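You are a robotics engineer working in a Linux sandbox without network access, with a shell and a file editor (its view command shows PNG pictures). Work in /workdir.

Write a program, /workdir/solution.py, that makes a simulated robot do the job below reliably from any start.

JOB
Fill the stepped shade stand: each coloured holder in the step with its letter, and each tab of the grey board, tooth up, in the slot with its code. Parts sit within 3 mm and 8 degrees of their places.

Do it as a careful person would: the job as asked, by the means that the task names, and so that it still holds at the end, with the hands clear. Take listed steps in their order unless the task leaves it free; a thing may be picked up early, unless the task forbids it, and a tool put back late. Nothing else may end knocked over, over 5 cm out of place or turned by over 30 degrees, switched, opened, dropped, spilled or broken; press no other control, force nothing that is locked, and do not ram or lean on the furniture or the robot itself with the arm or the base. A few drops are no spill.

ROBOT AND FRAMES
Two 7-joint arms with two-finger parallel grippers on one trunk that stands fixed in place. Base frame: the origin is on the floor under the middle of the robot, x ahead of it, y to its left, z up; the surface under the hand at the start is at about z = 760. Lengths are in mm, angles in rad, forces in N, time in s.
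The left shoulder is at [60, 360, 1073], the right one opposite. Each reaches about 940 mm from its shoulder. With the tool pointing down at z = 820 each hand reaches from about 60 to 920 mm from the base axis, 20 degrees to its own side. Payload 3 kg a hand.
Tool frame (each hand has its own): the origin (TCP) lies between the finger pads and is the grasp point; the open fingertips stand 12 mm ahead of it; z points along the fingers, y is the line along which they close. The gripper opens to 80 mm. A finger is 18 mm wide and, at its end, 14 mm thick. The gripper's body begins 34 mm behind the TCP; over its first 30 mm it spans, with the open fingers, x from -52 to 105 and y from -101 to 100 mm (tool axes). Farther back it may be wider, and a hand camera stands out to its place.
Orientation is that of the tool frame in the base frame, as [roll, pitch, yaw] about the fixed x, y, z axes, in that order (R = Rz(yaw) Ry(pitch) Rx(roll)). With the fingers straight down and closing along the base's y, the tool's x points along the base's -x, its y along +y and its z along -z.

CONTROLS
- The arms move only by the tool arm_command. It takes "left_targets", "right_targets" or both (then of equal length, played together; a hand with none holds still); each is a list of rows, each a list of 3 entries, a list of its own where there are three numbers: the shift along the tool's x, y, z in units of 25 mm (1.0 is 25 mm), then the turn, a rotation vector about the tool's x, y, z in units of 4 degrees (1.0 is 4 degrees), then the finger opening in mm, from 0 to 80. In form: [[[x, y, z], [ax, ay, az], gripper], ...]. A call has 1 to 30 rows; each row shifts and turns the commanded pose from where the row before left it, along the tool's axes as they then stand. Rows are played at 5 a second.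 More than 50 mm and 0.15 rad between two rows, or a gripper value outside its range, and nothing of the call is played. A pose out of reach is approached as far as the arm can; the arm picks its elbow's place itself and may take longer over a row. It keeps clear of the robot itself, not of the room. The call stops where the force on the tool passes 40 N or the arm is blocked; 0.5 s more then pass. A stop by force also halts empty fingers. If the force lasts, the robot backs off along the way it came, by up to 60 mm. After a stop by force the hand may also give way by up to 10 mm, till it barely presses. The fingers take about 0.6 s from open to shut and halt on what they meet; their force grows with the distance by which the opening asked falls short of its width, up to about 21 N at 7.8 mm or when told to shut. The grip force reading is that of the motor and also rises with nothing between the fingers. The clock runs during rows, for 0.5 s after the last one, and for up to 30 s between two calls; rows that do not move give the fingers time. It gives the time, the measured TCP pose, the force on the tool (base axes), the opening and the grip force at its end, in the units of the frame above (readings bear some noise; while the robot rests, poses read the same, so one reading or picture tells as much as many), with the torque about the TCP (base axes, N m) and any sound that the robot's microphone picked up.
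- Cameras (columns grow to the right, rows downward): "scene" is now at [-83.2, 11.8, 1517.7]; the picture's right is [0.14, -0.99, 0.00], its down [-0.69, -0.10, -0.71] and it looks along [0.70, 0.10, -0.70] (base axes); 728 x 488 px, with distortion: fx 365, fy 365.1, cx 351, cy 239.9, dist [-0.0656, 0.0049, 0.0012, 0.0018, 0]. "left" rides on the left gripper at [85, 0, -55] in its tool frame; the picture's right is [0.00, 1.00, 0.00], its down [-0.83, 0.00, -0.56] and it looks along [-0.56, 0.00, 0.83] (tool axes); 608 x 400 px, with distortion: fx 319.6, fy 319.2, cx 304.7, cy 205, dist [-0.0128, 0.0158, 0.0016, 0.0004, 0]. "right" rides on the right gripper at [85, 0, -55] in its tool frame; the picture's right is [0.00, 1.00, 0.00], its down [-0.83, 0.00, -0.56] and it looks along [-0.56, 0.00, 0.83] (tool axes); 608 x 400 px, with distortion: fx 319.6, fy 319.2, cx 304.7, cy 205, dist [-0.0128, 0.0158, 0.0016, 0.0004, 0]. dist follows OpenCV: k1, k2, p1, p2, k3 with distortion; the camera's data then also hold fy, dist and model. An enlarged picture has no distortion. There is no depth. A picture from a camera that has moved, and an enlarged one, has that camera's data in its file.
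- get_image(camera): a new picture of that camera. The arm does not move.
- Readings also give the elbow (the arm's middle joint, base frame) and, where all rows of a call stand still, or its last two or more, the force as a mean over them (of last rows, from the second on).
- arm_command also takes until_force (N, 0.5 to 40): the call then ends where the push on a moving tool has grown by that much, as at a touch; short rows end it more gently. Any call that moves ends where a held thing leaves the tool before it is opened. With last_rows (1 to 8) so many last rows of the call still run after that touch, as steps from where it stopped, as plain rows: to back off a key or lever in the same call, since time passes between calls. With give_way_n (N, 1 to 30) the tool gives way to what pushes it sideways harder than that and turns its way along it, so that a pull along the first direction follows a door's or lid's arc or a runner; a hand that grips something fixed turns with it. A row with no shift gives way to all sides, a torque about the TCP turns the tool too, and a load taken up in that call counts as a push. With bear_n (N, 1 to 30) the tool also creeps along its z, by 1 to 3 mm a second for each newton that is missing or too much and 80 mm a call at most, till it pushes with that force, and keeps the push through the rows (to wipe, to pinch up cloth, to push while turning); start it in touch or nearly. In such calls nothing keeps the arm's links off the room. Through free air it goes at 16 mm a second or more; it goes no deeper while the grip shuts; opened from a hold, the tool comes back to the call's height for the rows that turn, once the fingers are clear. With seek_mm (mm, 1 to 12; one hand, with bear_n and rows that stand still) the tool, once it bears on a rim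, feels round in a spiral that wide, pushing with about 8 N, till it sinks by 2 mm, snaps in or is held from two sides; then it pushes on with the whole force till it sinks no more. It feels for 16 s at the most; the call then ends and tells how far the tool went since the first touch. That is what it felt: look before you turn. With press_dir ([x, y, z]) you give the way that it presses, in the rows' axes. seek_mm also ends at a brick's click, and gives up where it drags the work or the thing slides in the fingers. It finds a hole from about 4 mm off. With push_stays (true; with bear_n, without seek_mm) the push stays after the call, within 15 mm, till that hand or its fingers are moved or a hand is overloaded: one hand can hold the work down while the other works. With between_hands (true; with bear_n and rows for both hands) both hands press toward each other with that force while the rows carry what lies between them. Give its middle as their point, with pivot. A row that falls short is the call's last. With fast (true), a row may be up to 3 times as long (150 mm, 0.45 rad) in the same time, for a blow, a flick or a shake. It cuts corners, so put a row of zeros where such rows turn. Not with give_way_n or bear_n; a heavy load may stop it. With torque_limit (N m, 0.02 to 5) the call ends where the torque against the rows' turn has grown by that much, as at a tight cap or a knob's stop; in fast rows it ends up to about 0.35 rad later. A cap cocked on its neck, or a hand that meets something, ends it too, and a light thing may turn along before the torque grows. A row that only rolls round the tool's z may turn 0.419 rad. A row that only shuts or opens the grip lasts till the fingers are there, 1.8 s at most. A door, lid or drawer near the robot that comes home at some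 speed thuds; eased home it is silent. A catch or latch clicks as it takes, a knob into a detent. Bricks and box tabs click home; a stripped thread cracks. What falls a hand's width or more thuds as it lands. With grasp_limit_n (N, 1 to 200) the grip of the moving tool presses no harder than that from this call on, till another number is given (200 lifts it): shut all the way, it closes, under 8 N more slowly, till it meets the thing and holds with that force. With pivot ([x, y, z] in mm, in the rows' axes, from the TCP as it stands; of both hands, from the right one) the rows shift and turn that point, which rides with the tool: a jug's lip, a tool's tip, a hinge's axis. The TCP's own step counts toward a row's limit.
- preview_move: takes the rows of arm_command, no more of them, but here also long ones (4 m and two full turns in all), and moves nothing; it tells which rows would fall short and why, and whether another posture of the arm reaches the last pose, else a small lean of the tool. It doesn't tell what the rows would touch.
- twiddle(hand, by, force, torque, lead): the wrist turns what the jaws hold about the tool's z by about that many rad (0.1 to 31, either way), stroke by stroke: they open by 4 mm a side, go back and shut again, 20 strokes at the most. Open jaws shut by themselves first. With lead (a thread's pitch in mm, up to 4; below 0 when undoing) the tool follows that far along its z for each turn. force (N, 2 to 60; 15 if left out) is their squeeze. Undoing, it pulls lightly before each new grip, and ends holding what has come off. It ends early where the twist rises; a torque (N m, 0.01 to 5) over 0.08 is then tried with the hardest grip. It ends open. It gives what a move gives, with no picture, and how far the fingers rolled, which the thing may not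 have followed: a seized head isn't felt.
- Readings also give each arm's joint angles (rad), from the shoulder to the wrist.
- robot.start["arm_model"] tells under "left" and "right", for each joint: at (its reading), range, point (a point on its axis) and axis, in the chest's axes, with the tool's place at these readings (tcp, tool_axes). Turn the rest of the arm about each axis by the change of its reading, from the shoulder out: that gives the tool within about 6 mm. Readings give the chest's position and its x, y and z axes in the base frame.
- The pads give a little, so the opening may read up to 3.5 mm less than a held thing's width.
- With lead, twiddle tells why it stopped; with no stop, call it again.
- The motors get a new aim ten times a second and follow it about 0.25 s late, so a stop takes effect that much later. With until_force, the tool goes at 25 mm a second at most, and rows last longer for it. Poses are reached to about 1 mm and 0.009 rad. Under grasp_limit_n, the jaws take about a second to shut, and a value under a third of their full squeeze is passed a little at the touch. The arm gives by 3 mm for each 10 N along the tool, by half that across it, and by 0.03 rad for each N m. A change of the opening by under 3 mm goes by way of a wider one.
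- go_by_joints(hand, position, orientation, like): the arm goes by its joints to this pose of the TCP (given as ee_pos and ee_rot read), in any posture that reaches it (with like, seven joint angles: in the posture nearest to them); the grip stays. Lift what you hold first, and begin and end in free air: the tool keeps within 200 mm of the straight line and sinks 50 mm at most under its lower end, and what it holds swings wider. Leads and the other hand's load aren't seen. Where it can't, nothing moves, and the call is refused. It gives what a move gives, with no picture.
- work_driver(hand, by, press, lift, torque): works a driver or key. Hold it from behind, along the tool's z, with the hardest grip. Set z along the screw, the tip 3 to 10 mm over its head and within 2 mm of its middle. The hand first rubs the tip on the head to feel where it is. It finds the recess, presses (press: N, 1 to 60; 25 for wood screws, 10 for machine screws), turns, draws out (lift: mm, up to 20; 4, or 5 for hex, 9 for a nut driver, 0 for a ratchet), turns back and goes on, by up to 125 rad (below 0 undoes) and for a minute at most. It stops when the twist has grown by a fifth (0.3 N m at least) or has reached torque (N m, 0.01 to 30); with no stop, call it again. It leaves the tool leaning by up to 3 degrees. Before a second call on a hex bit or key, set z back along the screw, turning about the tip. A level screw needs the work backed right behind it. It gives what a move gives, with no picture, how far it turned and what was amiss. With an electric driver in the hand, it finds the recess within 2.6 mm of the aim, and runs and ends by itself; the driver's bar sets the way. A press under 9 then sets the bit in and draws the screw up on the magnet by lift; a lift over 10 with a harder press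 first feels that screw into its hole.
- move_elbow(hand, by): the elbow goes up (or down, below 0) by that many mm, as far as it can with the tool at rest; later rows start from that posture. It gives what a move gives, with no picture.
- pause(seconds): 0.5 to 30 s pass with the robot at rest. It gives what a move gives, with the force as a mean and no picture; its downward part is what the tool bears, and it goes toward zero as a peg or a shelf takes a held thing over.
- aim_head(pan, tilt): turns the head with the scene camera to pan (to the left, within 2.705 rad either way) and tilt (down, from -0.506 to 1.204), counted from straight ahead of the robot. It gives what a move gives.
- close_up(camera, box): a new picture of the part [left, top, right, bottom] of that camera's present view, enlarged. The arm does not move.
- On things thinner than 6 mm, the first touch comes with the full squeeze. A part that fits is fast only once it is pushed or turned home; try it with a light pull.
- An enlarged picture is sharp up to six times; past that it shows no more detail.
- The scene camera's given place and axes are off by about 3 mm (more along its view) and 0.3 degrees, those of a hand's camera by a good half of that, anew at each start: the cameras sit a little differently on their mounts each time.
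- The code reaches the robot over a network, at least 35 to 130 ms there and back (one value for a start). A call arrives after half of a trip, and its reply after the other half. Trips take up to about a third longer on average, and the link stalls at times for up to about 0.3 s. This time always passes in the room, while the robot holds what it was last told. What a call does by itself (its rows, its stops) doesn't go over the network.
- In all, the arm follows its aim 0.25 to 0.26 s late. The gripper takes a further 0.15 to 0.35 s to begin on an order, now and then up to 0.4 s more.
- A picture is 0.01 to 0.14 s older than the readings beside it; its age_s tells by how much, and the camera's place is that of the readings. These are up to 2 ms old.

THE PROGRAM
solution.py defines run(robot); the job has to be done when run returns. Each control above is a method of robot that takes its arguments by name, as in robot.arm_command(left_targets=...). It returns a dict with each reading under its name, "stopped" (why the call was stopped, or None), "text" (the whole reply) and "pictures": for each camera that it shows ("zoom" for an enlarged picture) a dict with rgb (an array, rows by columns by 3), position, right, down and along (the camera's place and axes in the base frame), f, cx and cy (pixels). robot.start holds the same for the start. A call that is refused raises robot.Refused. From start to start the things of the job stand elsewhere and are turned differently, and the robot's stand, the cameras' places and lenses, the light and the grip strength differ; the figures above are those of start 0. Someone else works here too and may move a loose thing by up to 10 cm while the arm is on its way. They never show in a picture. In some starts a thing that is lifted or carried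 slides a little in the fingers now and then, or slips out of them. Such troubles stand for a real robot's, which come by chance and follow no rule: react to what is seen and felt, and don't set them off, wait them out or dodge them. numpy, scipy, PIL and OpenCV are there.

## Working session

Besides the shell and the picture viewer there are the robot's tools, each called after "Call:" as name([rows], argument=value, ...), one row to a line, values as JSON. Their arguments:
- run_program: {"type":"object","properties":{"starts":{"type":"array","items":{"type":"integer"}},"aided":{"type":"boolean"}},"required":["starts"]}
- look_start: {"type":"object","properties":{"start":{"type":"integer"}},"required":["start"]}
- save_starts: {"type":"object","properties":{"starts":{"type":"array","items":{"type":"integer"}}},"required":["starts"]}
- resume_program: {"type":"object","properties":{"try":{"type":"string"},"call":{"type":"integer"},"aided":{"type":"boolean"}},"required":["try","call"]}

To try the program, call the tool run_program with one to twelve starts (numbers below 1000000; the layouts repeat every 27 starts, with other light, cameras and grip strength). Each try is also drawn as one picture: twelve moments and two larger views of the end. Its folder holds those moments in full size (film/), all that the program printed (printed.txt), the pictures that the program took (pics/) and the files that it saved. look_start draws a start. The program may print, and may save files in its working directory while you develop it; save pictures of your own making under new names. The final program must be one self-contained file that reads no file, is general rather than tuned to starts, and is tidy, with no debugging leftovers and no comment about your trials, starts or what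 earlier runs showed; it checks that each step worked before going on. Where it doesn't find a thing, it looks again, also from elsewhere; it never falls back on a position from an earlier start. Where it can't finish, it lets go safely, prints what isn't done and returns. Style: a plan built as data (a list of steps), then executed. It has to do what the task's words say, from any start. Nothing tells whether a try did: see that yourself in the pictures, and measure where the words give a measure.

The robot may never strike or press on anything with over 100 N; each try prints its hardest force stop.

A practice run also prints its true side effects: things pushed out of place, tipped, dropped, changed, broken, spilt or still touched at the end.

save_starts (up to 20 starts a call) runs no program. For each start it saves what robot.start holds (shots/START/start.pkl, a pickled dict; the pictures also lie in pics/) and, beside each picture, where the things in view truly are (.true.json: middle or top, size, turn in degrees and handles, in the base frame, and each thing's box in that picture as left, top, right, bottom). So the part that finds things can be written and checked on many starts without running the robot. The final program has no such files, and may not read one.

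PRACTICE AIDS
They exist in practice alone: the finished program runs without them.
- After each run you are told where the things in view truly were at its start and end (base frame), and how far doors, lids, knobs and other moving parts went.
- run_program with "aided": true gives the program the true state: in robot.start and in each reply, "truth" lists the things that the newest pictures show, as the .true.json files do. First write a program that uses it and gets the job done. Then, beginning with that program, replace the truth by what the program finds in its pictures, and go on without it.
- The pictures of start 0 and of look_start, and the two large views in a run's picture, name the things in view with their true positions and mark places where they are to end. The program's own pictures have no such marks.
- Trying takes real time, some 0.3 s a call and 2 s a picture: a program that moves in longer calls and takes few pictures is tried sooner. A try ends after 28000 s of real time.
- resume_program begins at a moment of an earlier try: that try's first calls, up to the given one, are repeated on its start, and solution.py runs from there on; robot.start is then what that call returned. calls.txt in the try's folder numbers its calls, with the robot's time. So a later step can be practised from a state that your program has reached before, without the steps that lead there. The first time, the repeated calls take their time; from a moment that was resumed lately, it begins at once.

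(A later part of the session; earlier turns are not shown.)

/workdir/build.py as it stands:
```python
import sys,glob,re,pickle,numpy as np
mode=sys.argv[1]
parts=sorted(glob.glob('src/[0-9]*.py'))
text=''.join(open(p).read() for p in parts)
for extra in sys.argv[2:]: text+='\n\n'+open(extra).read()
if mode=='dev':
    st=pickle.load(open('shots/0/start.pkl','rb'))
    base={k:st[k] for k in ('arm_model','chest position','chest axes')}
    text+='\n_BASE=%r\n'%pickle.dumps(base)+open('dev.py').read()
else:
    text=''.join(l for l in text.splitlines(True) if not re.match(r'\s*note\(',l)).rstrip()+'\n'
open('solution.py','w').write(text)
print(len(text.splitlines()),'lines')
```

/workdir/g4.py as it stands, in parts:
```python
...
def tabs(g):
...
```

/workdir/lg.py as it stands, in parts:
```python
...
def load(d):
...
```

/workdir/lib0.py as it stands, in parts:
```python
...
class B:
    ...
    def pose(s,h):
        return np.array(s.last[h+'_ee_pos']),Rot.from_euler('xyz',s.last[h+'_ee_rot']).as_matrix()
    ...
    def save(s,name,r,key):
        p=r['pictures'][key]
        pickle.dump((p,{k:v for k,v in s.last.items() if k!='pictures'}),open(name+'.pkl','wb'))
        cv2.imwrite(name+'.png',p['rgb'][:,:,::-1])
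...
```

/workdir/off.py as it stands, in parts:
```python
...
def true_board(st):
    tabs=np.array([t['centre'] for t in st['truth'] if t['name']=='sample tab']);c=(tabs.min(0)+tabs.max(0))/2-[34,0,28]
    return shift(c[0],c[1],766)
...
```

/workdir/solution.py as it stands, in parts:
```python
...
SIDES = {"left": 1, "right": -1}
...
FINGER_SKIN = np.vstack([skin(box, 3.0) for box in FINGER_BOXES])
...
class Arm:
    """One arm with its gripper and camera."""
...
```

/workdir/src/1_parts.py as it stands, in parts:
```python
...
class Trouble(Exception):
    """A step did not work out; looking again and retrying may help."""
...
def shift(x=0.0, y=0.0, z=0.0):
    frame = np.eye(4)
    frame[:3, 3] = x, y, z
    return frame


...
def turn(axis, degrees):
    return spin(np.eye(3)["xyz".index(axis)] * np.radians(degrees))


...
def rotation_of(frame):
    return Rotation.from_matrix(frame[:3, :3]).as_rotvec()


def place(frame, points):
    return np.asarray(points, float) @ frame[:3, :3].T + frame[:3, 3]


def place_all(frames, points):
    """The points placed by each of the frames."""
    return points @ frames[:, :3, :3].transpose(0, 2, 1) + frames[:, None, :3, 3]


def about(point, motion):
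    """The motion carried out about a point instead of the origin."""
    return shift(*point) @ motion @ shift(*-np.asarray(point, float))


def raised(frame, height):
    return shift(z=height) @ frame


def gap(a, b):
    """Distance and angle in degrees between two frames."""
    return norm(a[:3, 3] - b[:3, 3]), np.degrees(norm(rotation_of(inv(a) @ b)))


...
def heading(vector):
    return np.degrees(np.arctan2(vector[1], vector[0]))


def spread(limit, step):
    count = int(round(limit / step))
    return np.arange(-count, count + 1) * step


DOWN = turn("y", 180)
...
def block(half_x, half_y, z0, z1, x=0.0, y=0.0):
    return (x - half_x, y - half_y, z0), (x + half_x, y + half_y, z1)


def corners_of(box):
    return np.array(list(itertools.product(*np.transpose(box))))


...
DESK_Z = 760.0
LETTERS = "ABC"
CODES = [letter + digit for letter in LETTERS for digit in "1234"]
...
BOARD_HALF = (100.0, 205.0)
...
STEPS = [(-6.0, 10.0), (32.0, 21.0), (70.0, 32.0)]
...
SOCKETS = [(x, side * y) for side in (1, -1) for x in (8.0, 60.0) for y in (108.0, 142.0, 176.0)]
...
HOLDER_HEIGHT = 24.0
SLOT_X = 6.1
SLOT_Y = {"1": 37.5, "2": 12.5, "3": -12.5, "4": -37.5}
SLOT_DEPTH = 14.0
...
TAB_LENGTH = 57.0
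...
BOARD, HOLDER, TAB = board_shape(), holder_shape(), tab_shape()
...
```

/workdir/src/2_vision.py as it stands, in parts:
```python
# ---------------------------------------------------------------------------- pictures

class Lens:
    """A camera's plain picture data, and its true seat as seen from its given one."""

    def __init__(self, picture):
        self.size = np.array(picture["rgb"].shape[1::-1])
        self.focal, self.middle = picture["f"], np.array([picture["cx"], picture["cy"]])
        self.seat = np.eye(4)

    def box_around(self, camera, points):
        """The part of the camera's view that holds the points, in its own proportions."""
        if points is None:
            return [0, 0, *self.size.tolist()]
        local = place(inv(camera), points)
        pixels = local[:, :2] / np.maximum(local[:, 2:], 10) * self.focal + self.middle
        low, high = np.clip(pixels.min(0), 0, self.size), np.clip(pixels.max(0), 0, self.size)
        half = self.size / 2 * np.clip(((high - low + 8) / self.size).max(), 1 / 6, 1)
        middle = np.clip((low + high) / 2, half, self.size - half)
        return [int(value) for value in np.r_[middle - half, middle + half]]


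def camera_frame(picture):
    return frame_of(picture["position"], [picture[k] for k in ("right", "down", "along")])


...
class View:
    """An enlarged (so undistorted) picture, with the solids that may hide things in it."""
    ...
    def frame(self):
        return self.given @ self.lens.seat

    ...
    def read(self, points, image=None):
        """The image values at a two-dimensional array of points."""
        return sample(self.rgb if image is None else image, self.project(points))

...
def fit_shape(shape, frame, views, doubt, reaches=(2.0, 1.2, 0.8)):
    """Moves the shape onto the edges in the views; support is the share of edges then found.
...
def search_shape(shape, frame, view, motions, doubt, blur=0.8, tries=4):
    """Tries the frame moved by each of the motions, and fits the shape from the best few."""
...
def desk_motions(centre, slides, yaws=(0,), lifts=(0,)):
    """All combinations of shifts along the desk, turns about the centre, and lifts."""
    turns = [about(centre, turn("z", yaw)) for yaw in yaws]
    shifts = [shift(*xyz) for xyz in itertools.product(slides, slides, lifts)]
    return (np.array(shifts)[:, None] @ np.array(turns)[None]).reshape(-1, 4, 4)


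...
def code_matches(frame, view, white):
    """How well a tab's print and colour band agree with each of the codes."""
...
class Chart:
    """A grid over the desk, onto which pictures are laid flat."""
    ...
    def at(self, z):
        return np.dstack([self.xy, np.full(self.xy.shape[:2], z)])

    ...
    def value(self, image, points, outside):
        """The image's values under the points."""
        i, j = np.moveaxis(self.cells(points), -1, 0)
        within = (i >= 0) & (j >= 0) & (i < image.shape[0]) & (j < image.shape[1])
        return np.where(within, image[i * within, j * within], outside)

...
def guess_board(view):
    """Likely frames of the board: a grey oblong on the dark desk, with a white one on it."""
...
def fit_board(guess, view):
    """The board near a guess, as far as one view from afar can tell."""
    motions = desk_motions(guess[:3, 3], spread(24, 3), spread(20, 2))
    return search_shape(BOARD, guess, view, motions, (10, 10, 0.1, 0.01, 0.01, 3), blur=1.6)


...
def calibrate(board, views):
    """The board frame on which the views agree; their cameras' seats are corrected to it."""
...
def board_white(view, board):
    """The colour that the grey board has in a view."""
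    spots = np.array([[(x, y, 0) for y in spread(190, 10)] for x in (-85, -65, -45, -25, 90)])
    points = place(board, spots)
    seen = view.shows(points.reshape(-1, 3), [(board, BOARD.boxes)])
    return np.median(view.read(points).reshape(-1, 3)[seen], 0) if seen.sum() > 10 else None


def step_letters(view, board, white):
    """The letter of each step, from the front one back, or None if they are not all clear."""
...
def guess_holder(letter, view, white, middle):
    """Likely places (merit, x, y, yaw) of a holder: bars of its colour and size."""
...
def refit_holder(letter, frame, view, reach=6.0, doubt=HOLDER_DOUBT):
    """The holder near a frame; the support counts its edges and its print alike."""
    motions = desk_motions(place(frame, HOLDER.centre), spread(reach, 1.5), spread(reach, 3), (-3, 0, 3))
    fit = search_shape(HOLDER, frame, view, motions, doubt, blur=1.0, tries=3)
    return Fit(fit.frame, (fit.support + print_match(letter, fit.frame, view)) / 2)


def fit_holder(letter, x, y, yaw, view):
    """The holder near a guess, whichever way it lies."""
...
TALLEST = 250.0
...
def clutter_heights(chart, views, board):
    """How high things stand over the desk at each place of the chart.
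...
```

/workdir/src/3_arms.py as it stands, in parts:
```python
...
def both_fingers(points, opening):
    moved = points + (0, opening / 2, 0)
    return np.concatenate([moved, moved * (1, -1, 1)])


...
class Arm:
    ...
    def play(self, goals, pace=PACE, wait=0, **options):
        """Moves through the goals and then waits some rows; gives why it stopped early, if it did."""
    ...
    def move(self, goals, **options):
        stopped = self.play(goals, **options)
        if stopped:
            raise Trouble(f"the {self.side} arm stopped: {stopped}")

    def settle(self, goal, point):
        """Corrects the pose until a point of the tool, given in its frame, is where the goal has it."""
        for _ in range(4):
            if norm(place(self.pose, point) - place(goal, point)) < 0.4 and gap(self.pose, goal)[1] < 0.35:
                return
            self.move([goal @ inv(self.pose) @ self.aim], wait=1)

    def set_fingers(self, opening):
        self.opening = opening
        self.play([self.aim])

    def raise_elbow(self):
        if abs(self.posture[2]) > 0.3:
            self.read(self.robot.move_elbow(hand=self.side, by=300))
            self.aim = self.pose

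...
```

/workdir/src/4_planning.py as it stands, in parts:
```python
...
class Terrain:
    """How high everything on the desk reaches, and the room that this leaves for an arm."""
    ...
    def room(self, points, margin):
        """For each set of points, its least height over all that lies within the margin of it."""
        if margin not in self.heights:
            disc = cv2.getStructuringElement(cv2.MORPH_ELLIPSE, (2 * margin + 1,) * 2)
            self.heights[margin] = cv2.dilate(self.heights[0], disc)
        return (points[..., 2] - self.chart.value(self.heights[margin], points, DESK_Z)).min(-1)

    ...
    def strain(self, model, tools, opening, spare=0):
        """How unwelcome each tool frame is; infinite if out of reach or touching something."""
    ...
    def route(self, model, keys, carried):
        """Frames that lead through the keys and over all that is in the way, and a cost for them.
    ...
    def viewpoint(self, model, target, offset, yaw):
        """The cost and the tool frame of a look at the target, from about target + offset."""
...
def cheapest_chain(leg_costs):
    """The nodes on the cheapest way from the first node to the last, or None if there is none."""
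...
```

```bash
cd /workdir && cat > src/5_parts_handling.py <<'EOF'
# ---------------------------------------------------------------------------- how the parts are handled

class Part:
    """A thing to be installed. frame is where it was last seen, or None while that is unknown."""

    def __init__(self, code):
        self.code, self.frame = code, None

    def __str__(self):
        return f"{type(self).__name__.lower()} {self.code}"

    def middle(self, frame=None):
        return place(self.frame if frame is None else frame, self.shape.centre)

    def offset_from(self, goal):
        return norm(self.middle() - self.middle(goal)), gap(self.frame, goal)[1]

    def levelled(self):
        """The frame that the part rolls into when level fingers close on it."""
        x, y, z = (np.roll(self.frame[2, :3], -self.long_axis))
        roll = np.degrees(np.arctan2(y, z)) if abs(x) < 0.7 else 0.0
        return self.frame @ about(self.shape.centre, turn("xyz"[self.long_axis], 45 - (roll + 45) % 90))


def holder_grips():
    """Tool frames in the holder's frame, with a cost for each."""
    for roll, flip, offset, lean, depth in itertools.product(
            (0, 90, 180, 270), (-90, 90), (0, -20, 20, -37, 37), spread(45, 15), (6.5, 9, 15)):
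        if depth == 15 or roll == 0:
            rise = 12 * np.cos(np.radians(lean)) + 9 * abs(np.sin(np.radians(lean))) - depth
            grip = (shift(*HOLDER.centre) @ turn("y", roll) @ shift(0, offset, 12 + rise)
                    @ turn("x", lean) @ turn("z", flip) @ DOWN)
            yield grip, abs(offset) / 30 + abs(lean) / 20 + 2 * (depth < 9)


def tab_grips():
    """Tool frames in the tab's frame, with a cost for each."""
    for flip, lean, height in itertools.product((-90, 90), spread(30, 7.5), (37.5, 39.5)):
        grip = shift(z=height - abs(lean) / 12) @ turn("x", lean) @ turn("z", flip) @ DOWN
        yield grip, abs(lean) / 12 + (height - 37.5) / 2


class Holder(Part):
    shape, long_axis = HOLDER, 1
    grips, grip_costs = map(np.array, zip(*holder_grips()))
    widths = (20.0, 26.0)
    taking_opening, leaving_opening = 40.0, 31.0
    entry, drop = 6.0, 2.8
    tolerance = (2.0, 2.5)
    viewing_offsets = [(-40, 0, 170)]
    least_support = 0.58

    def refit(self, frame, view, reach=6.0):
        return refit_holder(self.code, frame, view, reach)

    def refit_held(self, frame, view):
        return fit_shape(HOLDER, frame, [view], (1, 3, 3, 4, 2, 0.5), reaches=(3.0, 2.0, 1.2, 0.8))


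class Tab(Part):
    shape, long_axis = TAB, 2
    grips, grip_costs = map(np.array, zip(*tab_grips()))
    widths = (1.2, 4.5)
    taking_opening, leaving_opening = 28.0, 17.0
    entry, drop = SLOT_DEPTH, 2.5
    tolerance = (3.0, 7.0)
    viewing_offsets = [(110, 0, 125), (-110, 0, 125)]
    least_support = 0.5

    def refit(self, frame, view, reach=3.0):
        motions = desk_motions(self.middle(frame), spread(reach, 1), lifts=spread(4, 1))
        return search_shape(TAB, frame, view, motions, (1, 1, 2, 2, 2, 2), blur=0.6, tries=3)

    def refit_held(self, frame, view):
        return fit_shape(TAB, frame, [view], (0.5, 1, 1, 2, 0.5, 0.5), reaches=(1.2, 0.8))


EOF
cat > src/6_job.py <<'EOF'
# ---------------------------------------------------------------------------- the job

HOVER = 45.0
UNSEEN_Z = DESK_Z + TALLEST - 10

# Looks in the board's frame, for the left arm and mirrored for the right: (target, eye, tool yaw).
SURVEY = [((-30, 400, 0), (-230, 520, 330), -30), ((30, 270, 0), (-230, 280, 330), 0),
          ((70, 260, 0), (-60, 130, 340), -60), ((110, 270, 0), (100, 130, 340), -120),
          ((140, 130, 0), (140, 0, 340), -150)]
CALIBRATION = [((32, 0, 22), (-80, 20, 230), -170), ((32, 0, 22), (10, 130, 220), -100),
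               ((32, 0, 22), (32, -60, 250), -60), ((32, 0, 22), (140, 20, 230), -5)]


class Job:
    """What is known of the desk, and the steps that get the job done."""

    def __init__(self, robot):
        self.robot = robot
        self.arms = [Arm(robot, side) for side in SIDES]
        self.scene_lens = Lens(robot.start["pictures"]["scene"])
        self.scene_camera = camera_frame(robot.start["pictures"]["scene"])
        self.holders = {letter: Holder(letter) for letter in LETTERS}
        self.tabs = {code: Tab(code) for code in CODES}
        self.board = self.chart = self.ground = self.seats = None
        self.busy_arm = self.held = self.grip = None
        self.survey_views = []

    # ------------------------------------------------------------------------ what is where

    def parts(self):
        return [*self.holders.values(), *self.tabs.values()]

    def solids(self, without=None):
        return [(self.board, BOARD.boxes)] + [
            (part.frame, part.shape.boxes) for part in self.parts()
            if part.frame is not None and part is not without]

    def terrain(self, without=None):
        return Terrain(self.chart, self.ground, self.board, self.solids(without))

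    def sockets(self):
        return [self.board @ shift(x, y) for x, y in SOCKETS]

    def goal_of(self, part):
        if isinstance(part, Holder):
            return self.seats[part.code]
        holder = self.holders[part.code[0]]
        if not self.in_place(holder):
            raise Trouble(f"{holder} is not in its step")
        return holder.frame @ shift(SLOT_X, SLOT_Y[part.code[1]], HOLDER_HEIGHT - SLOT_DEPTH)

    def in_place(self, part):
        return part.frame is not None and np.less(part.offset_from(self.goal_of(part)), part.tolerance).all()

    def stops_for(self, part):
        """Free places where the part can be put down, to be taken up again in another way."""
        if isinstance(part, Tab):
            stops = self.sockets()
        else:
            rests = [(12, np.eye(4)), (50, turn("x", 90)), (50, turn("x", -90))]
            stops = [self.board @ shift(-52 if y else -70, y, height) @ turn("z", yaw) @ rest @ shift(*-HOLDER.centre)
                     for y in (0, -135, 135) for yaw in range(0, 360, 45) for height, rest in rests]
        others = [other for other in self.parts() if other is not part and other.frame is not None]
        if isinstance(part, Tab):
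            return [stop for stop in stops if all(norm(other.middle() - part.middle(stop)) > 20 for other in others)]
        terrain = self.terrain(part)
        return [stop for stop in stops if terrain.room(place(stop, part.shape.skin), 6) > -1
                and place(inv(self.board) @ stop, part.shape.corners)[:, 0].min() > -BOARD_HALF[0] - 4]

    # ------------------------------------------------------------------------ moving about

    @staticmethod
    def parking_place(arm):
        side = SIDES[arm.side]
        return shift(360, 450 * side, 940) @ turn("z", -45 * side) @ DOWN

    def travel(self, arm, goal, opening=None):
        """Takes an arm through free air to the goal; the other arm makes way first."""
        if self.busy_arm not in (None, arm):
            self.park()
        self.busy_arm = arm
        arm.raise_elbow()
        opening = arm.width if opening is None else opening
        carried = np.vstack([both_fingers(FINGER_SKIN, width) for width in (arm.width, opening)])
        if self.held:
            carried = np.vstack([carried, place(inv(self.grip), self.held.shape.skin)])
        terrain = self.terrain(self.held)
        frames, cost = terrain.route(arm.model, [arm.aim, goal], carried)
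        if cost > 90:
            hub = place(self.board, (-60, 60 * SIDES[arm.side], 130))
            turning = [shift(*hub - frame[:3, 3]) @ frame for frame in (arm.aim, goal)]
            detour = terrain.route(arm.model, [arm.aim, *turning, goal], carried)
            note("detour", cost, detour[1])
            frames = detour[0] if detour[1] + 30 < cost else frames
        if not self.held:
            arm.opening = opening
        arm.move(frames, wait=1)

    def park(self):
        if self.busy_arm:
            self.travel(self.busy_arm, self.parking_place(self.busy_arm))
            self.busy_arm = None

    # ------------------------------------------------------------------------ looking

    def overview(self, points=None):
        """A picture from the head, enlarged around the points if any are given."""
        self.park()
        reply = self.robot.close_up(camera="scene", box=self.scene_lens.box_around(self.scene_camera, points))
        picture = reply["pictures"]["zoom"]
        return View(picture, self.scene_lens, camera_frame(picture))

    def watch(self, target, offsets, points=None, arms=None, yaw=-45, subject=None):
        """A picture of the target from a hand's camera, taken from about one of the offsets."""
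        terrain = self.terrain(subject)
        choices = []
        for arm, offset in itertools.product(arms or self.arms, offsets):
            cost, tool = terrain.viewpoint(arm.model, target, self.board[:3, :3] @ offset, yaw * SIDES[arm.side])
            choices.append((cost + 2 * (arm is not self.busy_arm), arm, tool))
        cost, arm, tool = min(choices, key=lambda choice: choice[0])
        if tool is None:
            raise Trouble("no hand can get to look there")
        note("watch", arm.side, target, cost, tool[:3, 3], heading(tool[:, 1]) - 90, np.degrees(np.arccos(-tool[2, 2])))
        self.travel(arm, tool, opening=80.0)
        return self.look(arm, points, subject)

    def look(self, arm, points, subject):
        view = arm.look(points)
        view.solids += self.solids(subject)
        return view

    def watch_from(self, arm, look, points=None):
        target, eye = np.multiply(look[:2], (1, SIDES[arm.side], 1))
        return self.watch(place(self.board, target), [eye - target], points, [arm], look[2])

    @staticmethod
    def around(part, frame):
        return place(frame, part.shape.centre + 1.25 * (part.shape.corners - part.shape.centre))

    def inspect(self, part):
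        """Has a close look at a part where it is thought to be, and finds it anew if it is not there."""
        if part.frame is not None:
            view = self.watch(part.middle(), part.viewing_offsets, self.around(part, part.frame), subject=part)
            fit = part.refit(part.frame, view)
            note("inspect", part, fit.support, inv(self.board)[:3] @ fit.frame[:, 3], np.degrees(rotation_of(fit.frame)), "moved", np.array(part.offset_from(fit.frame)))
            part.frame = fit.frame if fit.support > part.least_support else None
        if part.frame is None:
            part.frame = self.search_holder(part) if isinstance(part, Holder) else self.search_tab(part)

    def search_views(self):
        """Ever more pictures of the desk, first from the head and then from the hands."""
        yield self.overview(place(self.board, corners_of(block(220, 420, 0, 0, 50))))
        for arm in self.arms:
            for look in SURVEY[1:]:
                yield self.watch_from(arm, look)

    def search_holder(self, holder, first_views=()):
        tried = []
        for view in itertools.chain(first_views, self.search_views()):
            for merit, x, y, yaw in guess_holder(holder.code, view, view.lens.white, self.board[:2, 3]):
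                spot = np.array([x, y, DESK_Z + 18])
                if merit < 0.3 or any(norm(spot - other) < 25 for other in tried):
                    continue
                tried.append(spot)
                try:
                    close = self.watch(spot, [(-40, 0, 200)], spot + corners_of(block(70, 70, 0, 0)))
                except Trouble:
                    continue
                for _, x, y, yaw in guess_holder(holder.code, close, close.lens.white, spot)[:1]:
                    fit = fit_holder(holder.code, x, y, yaw, close)
                    note("search", holder, merit, spot, fit.support, holder.middle(fit.frame), np.degrees(rotation_of(fit.frame)))
                    if fit.support > holder.least_support:
                        return fit.frame
        raise Trouble(f"{holder} is nowhere to be seen")

    def search_tab(self, tab):
        raise Trouble(f"{tab} is nowhere to be seen")

    # ------------------------------------------------------------------------ handling

    def next_leg(self, part, goal):
        """The arm, the grip and the place to which the part is best carried next."""
        terrain = self.terrain(part)

        def strains(frame, opening):
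            return np.concatenate([terrain.strain(arm.model, frame @ part.grips, opening) for arm in self.arms])

        grip_costs = 3 + np.concatenate([part.grip_costs + 0.5 * (arm is not self.busy_arm) for arm in self.arms])
        places, taking = [goal], [strains(part.levelled(), part.taking_opening) + grip_costs]
        leaving = [strains(raised(goal, part.drop), part.leaving_opening)]
        if np.isinf(taking[0]).all() or np.isinf(leaving[0]).all():
            raise Trouble(f"no hand has room to take {part} or to put it in")
        if np.isinf(taking[0] + leaving[0]).all():
            places = self.stops_for(part) + places
            stop_strains = [strains(stop, part.taking_opening) for stop in places[:-1]]
            taking, leaving = taking + [strain + grip_costs for strain in stop_strains], stop_strains + leaving
        costs = np.array(taking)[:, None] + np.array(leaving)[None]
        chain = cheapest_chain(np.pad(costs.min(2), ((0, 1), (1, 0)), constant_values=np.inf))
        if chain is None:
            raise Trouble(f"{part} cannot be brought to its place from where it lies")
        arm, grip = divmod(costs[0, chain[1] - 1].argmin(), len(part.grips))
        note("leg", part, chain, self.arms[arm].side, grip, costs[0, chain[1] - 1].min(), part.grips[grip][:3, 3], part.grips[grip][:3, 2])
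        return self.arms[arm], part.grips[grip], places[chain[1] - 1]

    def check_hold(self, arm):
        part = self.held
        if not part.widths[0] < arm.width < part.widths[1]:
            raise Trouble(f"{part} is not properly between the fingers")

    def pick(self, arm, part, grip):
        self.travel(arm, raised(part.levelled() @ grip, HOVER), part.taking_opening)
        fit = part.refit(part.frame, self.look(arm, self.around(part, part.frame), part), reach=3)
        note("hover", part, fit.support, part.middle(fit.frame) - part.middle(), np.degrees(rotation_of(fit.frame @ inv(part.frame))))
        if isinstance(part, Holder):
            if fit.support < 0.45 or np.greater(part.offset_from(fit.frame), 4).any():
                self.inspect(part)
                raise Trouble(f"{part} has moved")
            part.frame = fit.frame
        tool = part.levelled() @ grip
        arm.move([shift(*(tool - arm.pose)[:3, 3]) @ arm.aim], pace=5, until_force=6)
        arm.settle(tool, (0, 0, 0))
        arm.set_fingers(0.0)
        self.held, self.grip = part, inv(part.levelled()) @ arm.pose
        note("gripped", part, arm.width, (inv(grip) @ self.grip)[:3, 3], arm.force)
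        self.check_hold(arm)
        arm.move([raised(arm.aim, 15)], pace=8)
        arm.move([raised(arm.aim, 30)], pace=30)
        self.check_hold(arm)

    def put(self, arm, goal):
        part = self.held
        self.travel(arm, raised(goal @ self.grip, part.entry + 10))
        self.check_hold(arm)
        carried = arm.pose @ inv(self.grip)
        view = self.look(arm, np.vstack([self.around(part, carried), self.around(part, goal)]), part)
        fit = part.refit_held(carried, view)
        note("held", part, arm.width, fit.support, (inv(carried) @ fit.frame)[:3, 3], np.degrees(rotation_of(inv(carried) @ fit.frame)))
        if isinstance(part, Holder) and fit.support > 0.5:
            self.grip = inv(fit.frame) @ arm.pose
        start = raised(goal @ self.grip, part.entry + 2.5)
        arm.move([start @ inv(arm.pose) @ arm.aim], pace=8, wait=1)
        arm.settle(start, inv(self.grip)[:3, 3])
        note("settled", (arm.pose @ inv(self.grip) - raised(goal, part.entry + 2.5))[:3, 3], gap(arm.pose, start)[1])
        stopped = arm.play([raised(arm.aim, part.drop - part.entry - 2.5)], pace=2.5, until_force=5)
        short = (arm.pose @ inv(self.grip) - goal)[2, 3]
        note("entered", stopped, (arm.pose @ inv(self.grip) - goal)[:3, 3], arm.force, arm.width)
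        if short > part.entry - 1.5:
            arm.move([raised(arm.aim, 8)])
            raise Trouble(f"{part} does not go in")
        self.let_go(arm)
        part.frame = goal

    def let_go(self, arm):
        part, self.held = self.held, None
        part.frame = arm.pose @ inv(self.grip)
        arm.set_fingers(part.leaving_opening)
        arm.move([raised(arm.aim, HOVER)], pace=15)

    def recover(self):
        """Frees the hand after a step went wrong."""
        arm = self.busy_arm
        if self.held:
            part = self.held
            self.let_go(arm)
            part.frame = None
        elif arm:
            arm.play([raised(arm.aim, 30)], pace=15)

    # ------------------------------------------------------------------------ the steps

    def clear_view(self):
        """Takes both arms to the side, keeping their height until they are off the desk."""
        for arm in self.arms:
            goal = self.parking_place(arm)
            arm.move([raised(goal, max(0.0, arm.pose[2, 3] - goal[2, 3])), goal])

    def find_board(self):
        for guess in guess_board(self.overview()):
            view = self.overview(place(guess, 1.3 * BOARD.corners))
            fit = fit_board(guess, view)
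            if fit.support > 0.5:
                self.board, self.scene_lens.white = fit.frame, board_white(view, fit.frame)
                self.chart = Chart(place(self.board, (60, 0, 0)), 400, 620, 1.0)
                over_desk = place(inv(self.board), self.chart.at(DESK_Z))[..., 0] > -BOARD_HALF[0] - 30
                self.ground = np.float32(np.where(over_desk, UNSEEN_Z, DESK_Z))
                return
        raise Trouble("the stand is not in view")

    def map_desk(self):
        self.survey_views = [self.watch_from(arm, look) for arm in self.arms for look in SURVEY]
        for view in self.survey_views:
            del view.solids[1:]
        chart = Chart(self.chart.xy.mean((0, 1)), 396, 618, 6.0)
        heights = clutter_heights(chart, self.survey_views, self.board)
        x, y, _ = np.moveaxis(place(inv(self.board), chart.at(DESK_Z)), -1, 0)
        heights[(heights < 45) | (x < -BOARD_HALF[0]) | ((x < BOARD_HALF[0]) & (abs(y) < BOARD_HALF[1]))] = 0
        self.ground = np.float32(DESK_Z + chart.value(heights, self.chart.xy, 0))
        note("map", np.save("heights.npy", heights))

    def calibrate_cameras(self):
        stand = place(self.board, corners_of(block(62, 120, 20, 20, 32)))
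        views = [self.watch_from(arm, look, stand) for arm in self.arms[::-1] for look in CALIBRATION]
        for view in views:
            del view.solids[1:]
        self.board = calibrate(self.board, views)
        for view in views:
            view.lens.white = board_white(view, self.board)
        letters = step_letters(views[-1], self.board, views[-1].lens.white)
        if letters is None:
            raise Trouble("the letters of the steps are not clear")
        self.seats = {letter: self.board @ shift(x, 0, z) for letter, (x, z) in zip(letters, STEPS)}
        note("board", self.board[:3, 3], heading(self.board[:, 0]), letters)

    def read_tabs(self):
        matches = []
        for group in np.split(np.array(self.sockets()), 2):
            points = place_all(group, corners_of(block(8, 10, 0, TAB_LENGTH))).reshape(-1, 3)
            view = self.watch(points.mean(0), [(150, 0, 160), (-150, 0, 160)], points)
            matches += [code_matches(socket, view, view.lens.white) for socket in group]
        matches = np.array(matches)
        sockets, codes = linear_sum_assignment(-matches)
        note("codes", [CODES[k] for k in codes], matches[sockets, codes], (matches.argmax(1) == codes).all())
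        if matches[sockets, codes].min() < 0.4:
            raise Trouble("the codes of the tabs are not clear")
        for socket, code in zip(self.sockets(), codes):
            self.tabs[CODES[code]].frame = socket

    def find_holder(self, letter):
        self.inspect(self.holders[letter])

    def install(self, part):
        goal = self.goal_of(part)
        if part.frame is None:
            self.inspect(part)
        for _ in range(4):
            if self.in_place(part):
                return
            arm, grip, stop = self.next_leg(part, goal)
            self.pick(arm, part, grip)
            self.put(arm, stop)
            self.inspect(part)
        raise Trouble(f"{part} does not stay in its place")

    def install_holder(self, letter):
        self.install(self.holders[letter])

    def install_tab(self, code):
        self.install(self.tabs[code])


Step = namedtuple("Step", "title action arguments needed")

PLAN = [
    Step("clear the view", Job.clear_view, (), True),
    Step("find the stand", Job.find_board, (), True),
    Step("map the desk", Job.map_desk, (), True),
    Step("calibrate the hand cameras", Job.calibrate_cameras, (), True),
    Step("read the tabs", Job.read_tabs, (), True),
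    *[Step(f"find holder {letter}", Job.find_holder, (letter,), False) for letter in LETTERS],
    *[Step(f"seat holder {letter}", Job.install_holder, (letter,), False) for letter in LETTERS],
    *[Step(f"insert tab {code}", Job.install_tab, (code,), False) for code in CODES],
    Step("clear the hands", Job.park, (), False),
]
ATTEMPTS = 3


def attempt(job, step):
    for _ in range(ATTEMPTS):
        try:
            step.action(job, *step.arguments)
            return True
        except (Trouble, job.robot.Refused) as trouble:
            print(f"{step.title}: {trouble}")
            note("TROUBLE", step.title, trouble)
            job.recover()
    return False


def run(robot):
    job = Job(robot)
    undone = []
    for step in PLAN:
        note("STEP", step.title)
        if not attempt(job, step):
            undone.append(step.title)
            if step.needed:
                break
    print("Not done: " + ", ".join(undone) if undone else "All holders and tabs are in their places.")
EOF
python3 - <<'EOF'
p='/workdir/src/2_vision.py';s=open(p).read()
s=s.replace("        self.seat = np.eye(4)\n","        self.seat, self.white = np.eye(4), np.ones(3)\n")
s=s.replace('''"""A camera's plain picture data, and its true seat as seen from its given one."""''','''"""A camera's plain picture data, its true seat as seen from its given one, and its white."""''')
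open(p,'w').write(s)
EOF
cat > fake.py <<'EOF'
# kinematic stand-in for planner tests
exec(open('off.py').read())
import os
def note(*a):
    if VERB: print('    ',' '.join(str(np.round(np.asarray(x,float),1).tolist()) if isinstance(x,(np.ndarray,float,np.floating)) else str(x) for x in a))
VERB=False
class FR:
    Refused=KeyError
def truth(s):
    T={}
    for c in ('scene','left','right'):
        for t in json.load(open(f'shots/{s}/pics/000_{c}.true.json'))['things']: T[(t['name'],str(t.get('centre')))]=t
    return list(T.values())
def make(s):
    r=FR();r.start=pickle.load(open(f'shots/{s}/start.pkl','rb'));T=truth(s)
    j=Job(r);j.board=true_board({'truth':T});j.chart=Chart(place(j.board,(60,0,0)),400,620,1.0)
    x,y,_=np.moveaxis(place(inv(j.board),j.chart.at(760)),-1,0);g=np.zeros(x.shape,np.float32)
    for cx,cy,rr,h in [(48,-353,41,240),(145,-280,48,150),(175,-130,28,70),(190,-175,25,100),(270,-30,75,80)]: g[np.hypot(x-cx,y-cy)<rr]=h
    j.ground=g+760;j.seats={l:j.board@shift(x,0,z) for l,(x,z) in zip('ABC',STEPS)}
    for c,f in zip('C3 A1 B4 B2 C4 A2 A3 C2 B1 C1 A4 B3'.split(),j.sockets()): j.tabs[c].frame=f
    j.H=[t for t in T if t['name']=='tab holder']
    return j
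if __name__=='__main__':
  for s in map(int,sys.argv[1:]):
    j=make(s);t=time.time()
    H=sorted(j.H,key=lambda h:h['centre'][1]);H=[H[0],H[2],H[1]]
    for flip in (0,180):
      for l,h in zip('ABC',H): j.holders[l].frame=shift(*h['centre'])@turn('z',h['yaw']+90+flip)@turn('y',h['tilt'] if h['tilt']>30 else 0)@shift(0,0,-12)
      out=[]
      for p in (j.parts() if flip else j.holders.values()):
        o=p.code+':'
        try:
            for _ in range(4):
                if j.in_place(p): break
                a,g,st=j.next_leg(p,j.goal_of(p));p.frame=st;j.busy_arm=a
                ln=np.degrees(np.arcsin(g[1,2]));o+=a.side[0]+(f'{ln:+.0f}' if abs(ln)>1 else '')+(f'@{g[1,3]:.0f}' if abs(g[1,3])>1 else '')
        except Trouble as e: o+='FAIL';p.frame=j.goal_of(p)
        out.append(o)
      print(s,j.board[:2,3],' '.join(out),round(time.time()-t),flush=True)
EOF
export OMP_NUM_THREADS=1; (timeout 560 python3 fake.py 0 1 2 3 4 5 6 7 8 9 10 11 12 13 > f1.txt 2>&1 & timeout 560 python3 fake.py 14 15 16 17 18 19 20 21 22 23 24 25 26 > f2.txt 2>&1; wait); cat f1.txt f2.txt
```

```text
0 [640. 110.] A:l-15@20 B:l-15 C:l 2
0 [640. 110.] A:l+15@-20 B:l+15 C:l-15 A1:l A2:l A3:r A4:r B1:l B2:l-8 B3:l B4:l C1:l-7 C2:l+15 C3:l-8 C4:l 7
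1 [640. -40.] A:r B:r@-37r@-37 C:r 18
1 [640. -40.] A:r-30 B:r@37l@37 C:l-30 A1:l A2:l A3:r A4:r B1:r B2:l-8 B3:r B4:r C1:r C2:r C3:l-8 C4:l 37
2 [690.  10.] A:l@-37 B:l+15 C:l 2
2 [690.  10.] A:r-15@20 B:l@20 C:l-30 A1:l A2:l A3:r A4:r B1:r B2:l-8 B3:r B4:l C1:r+8 C2:r+8 C3:l-8 C4:l-8 8
3 [640.  10.] A:r-45 B:r+15@37 C:l 3
3 [640.  10.] A:r@-37 B:l+15 C:l A1:l A2:l A3:r A4:r B1:r B2:l-8 B3:r B4:l C1:r C2:r C3:l-8 C4:l 10
4 [690. -40.] A:r+45@-37r@-20 B:r@-37 C:r 16
4 [690. -40.] A:r-45@37l@20 B:l@37 C:r+15 A1:l A2:l A3:r A4:r B1:r B2:l-8 B3:r B4:l C1:r+8 C2:r C3:r-7 C4:r+22 31
5 [740. 110.] A:l B:l-15 C:l@-20 2
5 [740. 110.] A:l B:l C:l-15 A1:l A2:l A3:l+7 A4:r+15 B1:l-8 B2:l-8 B3:r+8l-8 B4:l C1:FAIL C2:l-15 C3:l-8 C4:l-8 8
6 [690.  10.] A:FAIL B:l@-37 C:l 3
6 [690.  10.] A:FAIL B:l@37 C:l A1:l A2:l A3:r A4:r B1:r B2:l-8 B3:r B4:l C1:r+8 C2:r+8 C3:l-8 C4:l-8 7
7 [740. -90.] A:FAIL B:l-30 C:r+15 2
7 [740. -90.] A:FAIL B:l-30@20 C:r+15 A1:l-8 A2:l-8 A3:r A4:r B1:r B2:l-15r+15 B3:r B4:r+15 C1:r+8r+15 C2:r+15 C3:l-8r+30 C4:l-15r+30 8
8 [640. -90.] A:l B:l C:r-30@-20 2
8 [640. -90.] A:r+15 B:l C:r+15@20 A1:r A2:r A3:r A4:r B1:r B2:l-8 B3:r B4:r C1:r C2:r C3:l-8 C4:r+22 6
9 [640. -40.] A:r-45@37l@20 B:l C:FAIL 16
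9 [640. -40.] A:r+45@-37l+15 B:l+15@-37 C:FAIL A1:l A2:l A3:r A4:r B1:r B2:l-8 B3:r B4:r C1:r C2:r C3:l-8 C4:l 36
10 [640. 110.] A:l+15 B:l C:l 4
10 [640. 110.] A:l B:l-15 C:l-15 A1:l A2:l A3:r A4:r B1:l B2:l-8 B3:l B4:l C1:l-7 C2:l+15 C3:l-8 C4:l 10
11 [690.  60.] A:l-45@37l-15 B:l-15@20 C:l@20 24
11 [690.  60.] A:l+45@-37l+15 B:l+15@-20 C:l@-20 A1:l A2:l A3:r A4:r B1:l-8 B2:l-8 B3:r B4:l C1:rl-8 C2:r+23 C3:l-8 C4:l 51
12 [690. -40.] A:r@-20 B:l@37 C:r 2
12 [690. -40.] A:r@20l@20 B:l@-37 C:r+15 A1:l A2:l A3:r A4:r B1:r B2:l-8 B3:r B4:l C1:r C2:r C3:r-7 C4:r+22 24
13 [690.  60.] A:l+15@20 B:l-15@37 C:l 3
13 [690.  60.] A:r B:l+15@-37 C:l-15 A1:l A2:l A3:r A4:r B1:l-8 B2:l-8 B3:r B4:l C1:rl-8 C2:r+23 C3:l-8 C4:l 10
14 [740. 110.] A:l+15 B:l C:l 2
14 [740. 110.] A:l B:l C:l-15 A1:l A2:l A3:l+7 A4:r+15 B1:l-8 B2:l-8 B3:r+8l-8 B4:l C1:FAIL C2:l-15 C3:l-8 C4:l-8 6
15 [740.  60.] A:l B:l+30@-20l C:l-15 21
15 [740.  60.] A:l B:l-30@20 C:l-15 A1:l A2:l A3:r A4:r+8 B1:FAIL B2:l-8 B3:r+8r+15 B4:l C1:FAIL C2:l-22 C3:l-15 C4:FAIL 26
16 [740. 110.] A:l-15@37 B:l-15@37 C:l-15@-20 2
16 [740. 110.] A:l+15@-37 B:l C:l A1:l A2:l A3:l+7 A4:r+15 B1:l-8 B2:l-8 B3:r+8l-8 B4:l C1:FAIL C2:l-15 C3:l-8 C4:l-8 7
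17 [740. 110.] A:l-45@37l@37 B:l+15 C:l 11
17 [740. 110.] A:l+45@-37l+45 B:l C:l-15@20 A1:l A2:l A3:l+7 A4:r+15 B1:l-8 B2:l-8 B3:r+8l-8 B4:l C1:FAIL C2:l-15 C3:l-8 C4:l-8 29
18 [690.  60.] A:FAIL B:r@-37 C:l 3
18 [690.  60.] A:FAIL B:l-30 C:l-15 A1:l A2:l A3:r A4:r B1:l-8 B2:l-8 B3:r B4:l C1:rl-8 C2:r+23 C3:l-8 C4:l 8
19 [640. -40.] A:r-15@20l@37 B:r C:r 11
19 [640. -40.] A:r+15@-20r@-37 B:r-15 C:r A1:r A2:l A3:r A4:r B1:r B2:l-8 B3:r B4:r C1:r C2:r C3:l-8 C4:l 23
20 [740. -90.] A:r@-37 B:l@-20r@-20 C:r+15 13
20 [740. -90.] A:r-15@37 B:l-30@20 C:r+15 A1:l-8 A2:l-8 A3:r A4:r B1:r B2:l-15r+15 B3:r B4:r+15 C1:r+8r+15 C2:r+15 C3:l-8r+30 C4:l-15r+30 19
21 [690.  60.] A:r+15@-37 B:l-15 C:l+15 2
21 [690.  60.] A:r-45@20r-15 B:l C:l@37 A1:l A2:l A3:r A4:r B1:l-8 B2:l-8 B3:r B4:l C1:rl-8 C2:r+23 C3:l-8 C4:l 20
22 [690.  10.] A:l B:l+15 C:l 2
22 [690.  10.] A:l-15 B:l C:l-15 A1:l A2:l A3:r A4:r B1:r B2:l-8 B3:r B4:l C1:r+8 C2:r+8 C3:l-8 C4:l-8 7
23 [740.  60.] A:FAIL B:l@37 C:l-30@-37 3
23 [740.  60.] A:FAIL B:l@-37 C:l@20 A1:l A2:l A3:r A4:r+8 B1:FAIL B2:l-8 B3:r+8r+15 B4:l C1:FAIL C2:l-22 C3:l-15 C4:FAIL 9
24 [740. 110.] A:l B:l@-20 C:l 3
24 [740. 110.] A:l-15@-37 B:l@20 C:l-15 A1:l A2:l A3:l+7 A4:r+15 B1:l-8 B2:l-8 B3:r+8l-8 B4:l C1:FAIL C2:l-15 C3:l-8 C4:l-8 8
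25 [640.  10.] A:r@-20 B:r+15@-37 C:r+15@-37 3
25 [640.  10.] A:r@20 B:r-15@37 C:r A1:r A2:l A3:r A4:r B1:r B2:l-8 B3:r B4:l C1:r C2:r C3:l-8 C4:l 9
26 [690.  10.] A:FAIL B:l+15 C:l 2
26 [690.  10.] A:FAIL B:l C:l-15 A1:l A2:l A3:r A4:r B1:r B2:l-8 B3:r B4:l C1:r+8 C2:r+8 C3:l-8 C4:l-8 7
```

```bash
cd /workdir && python3 build.py dev
```

```text
1542 lines
```

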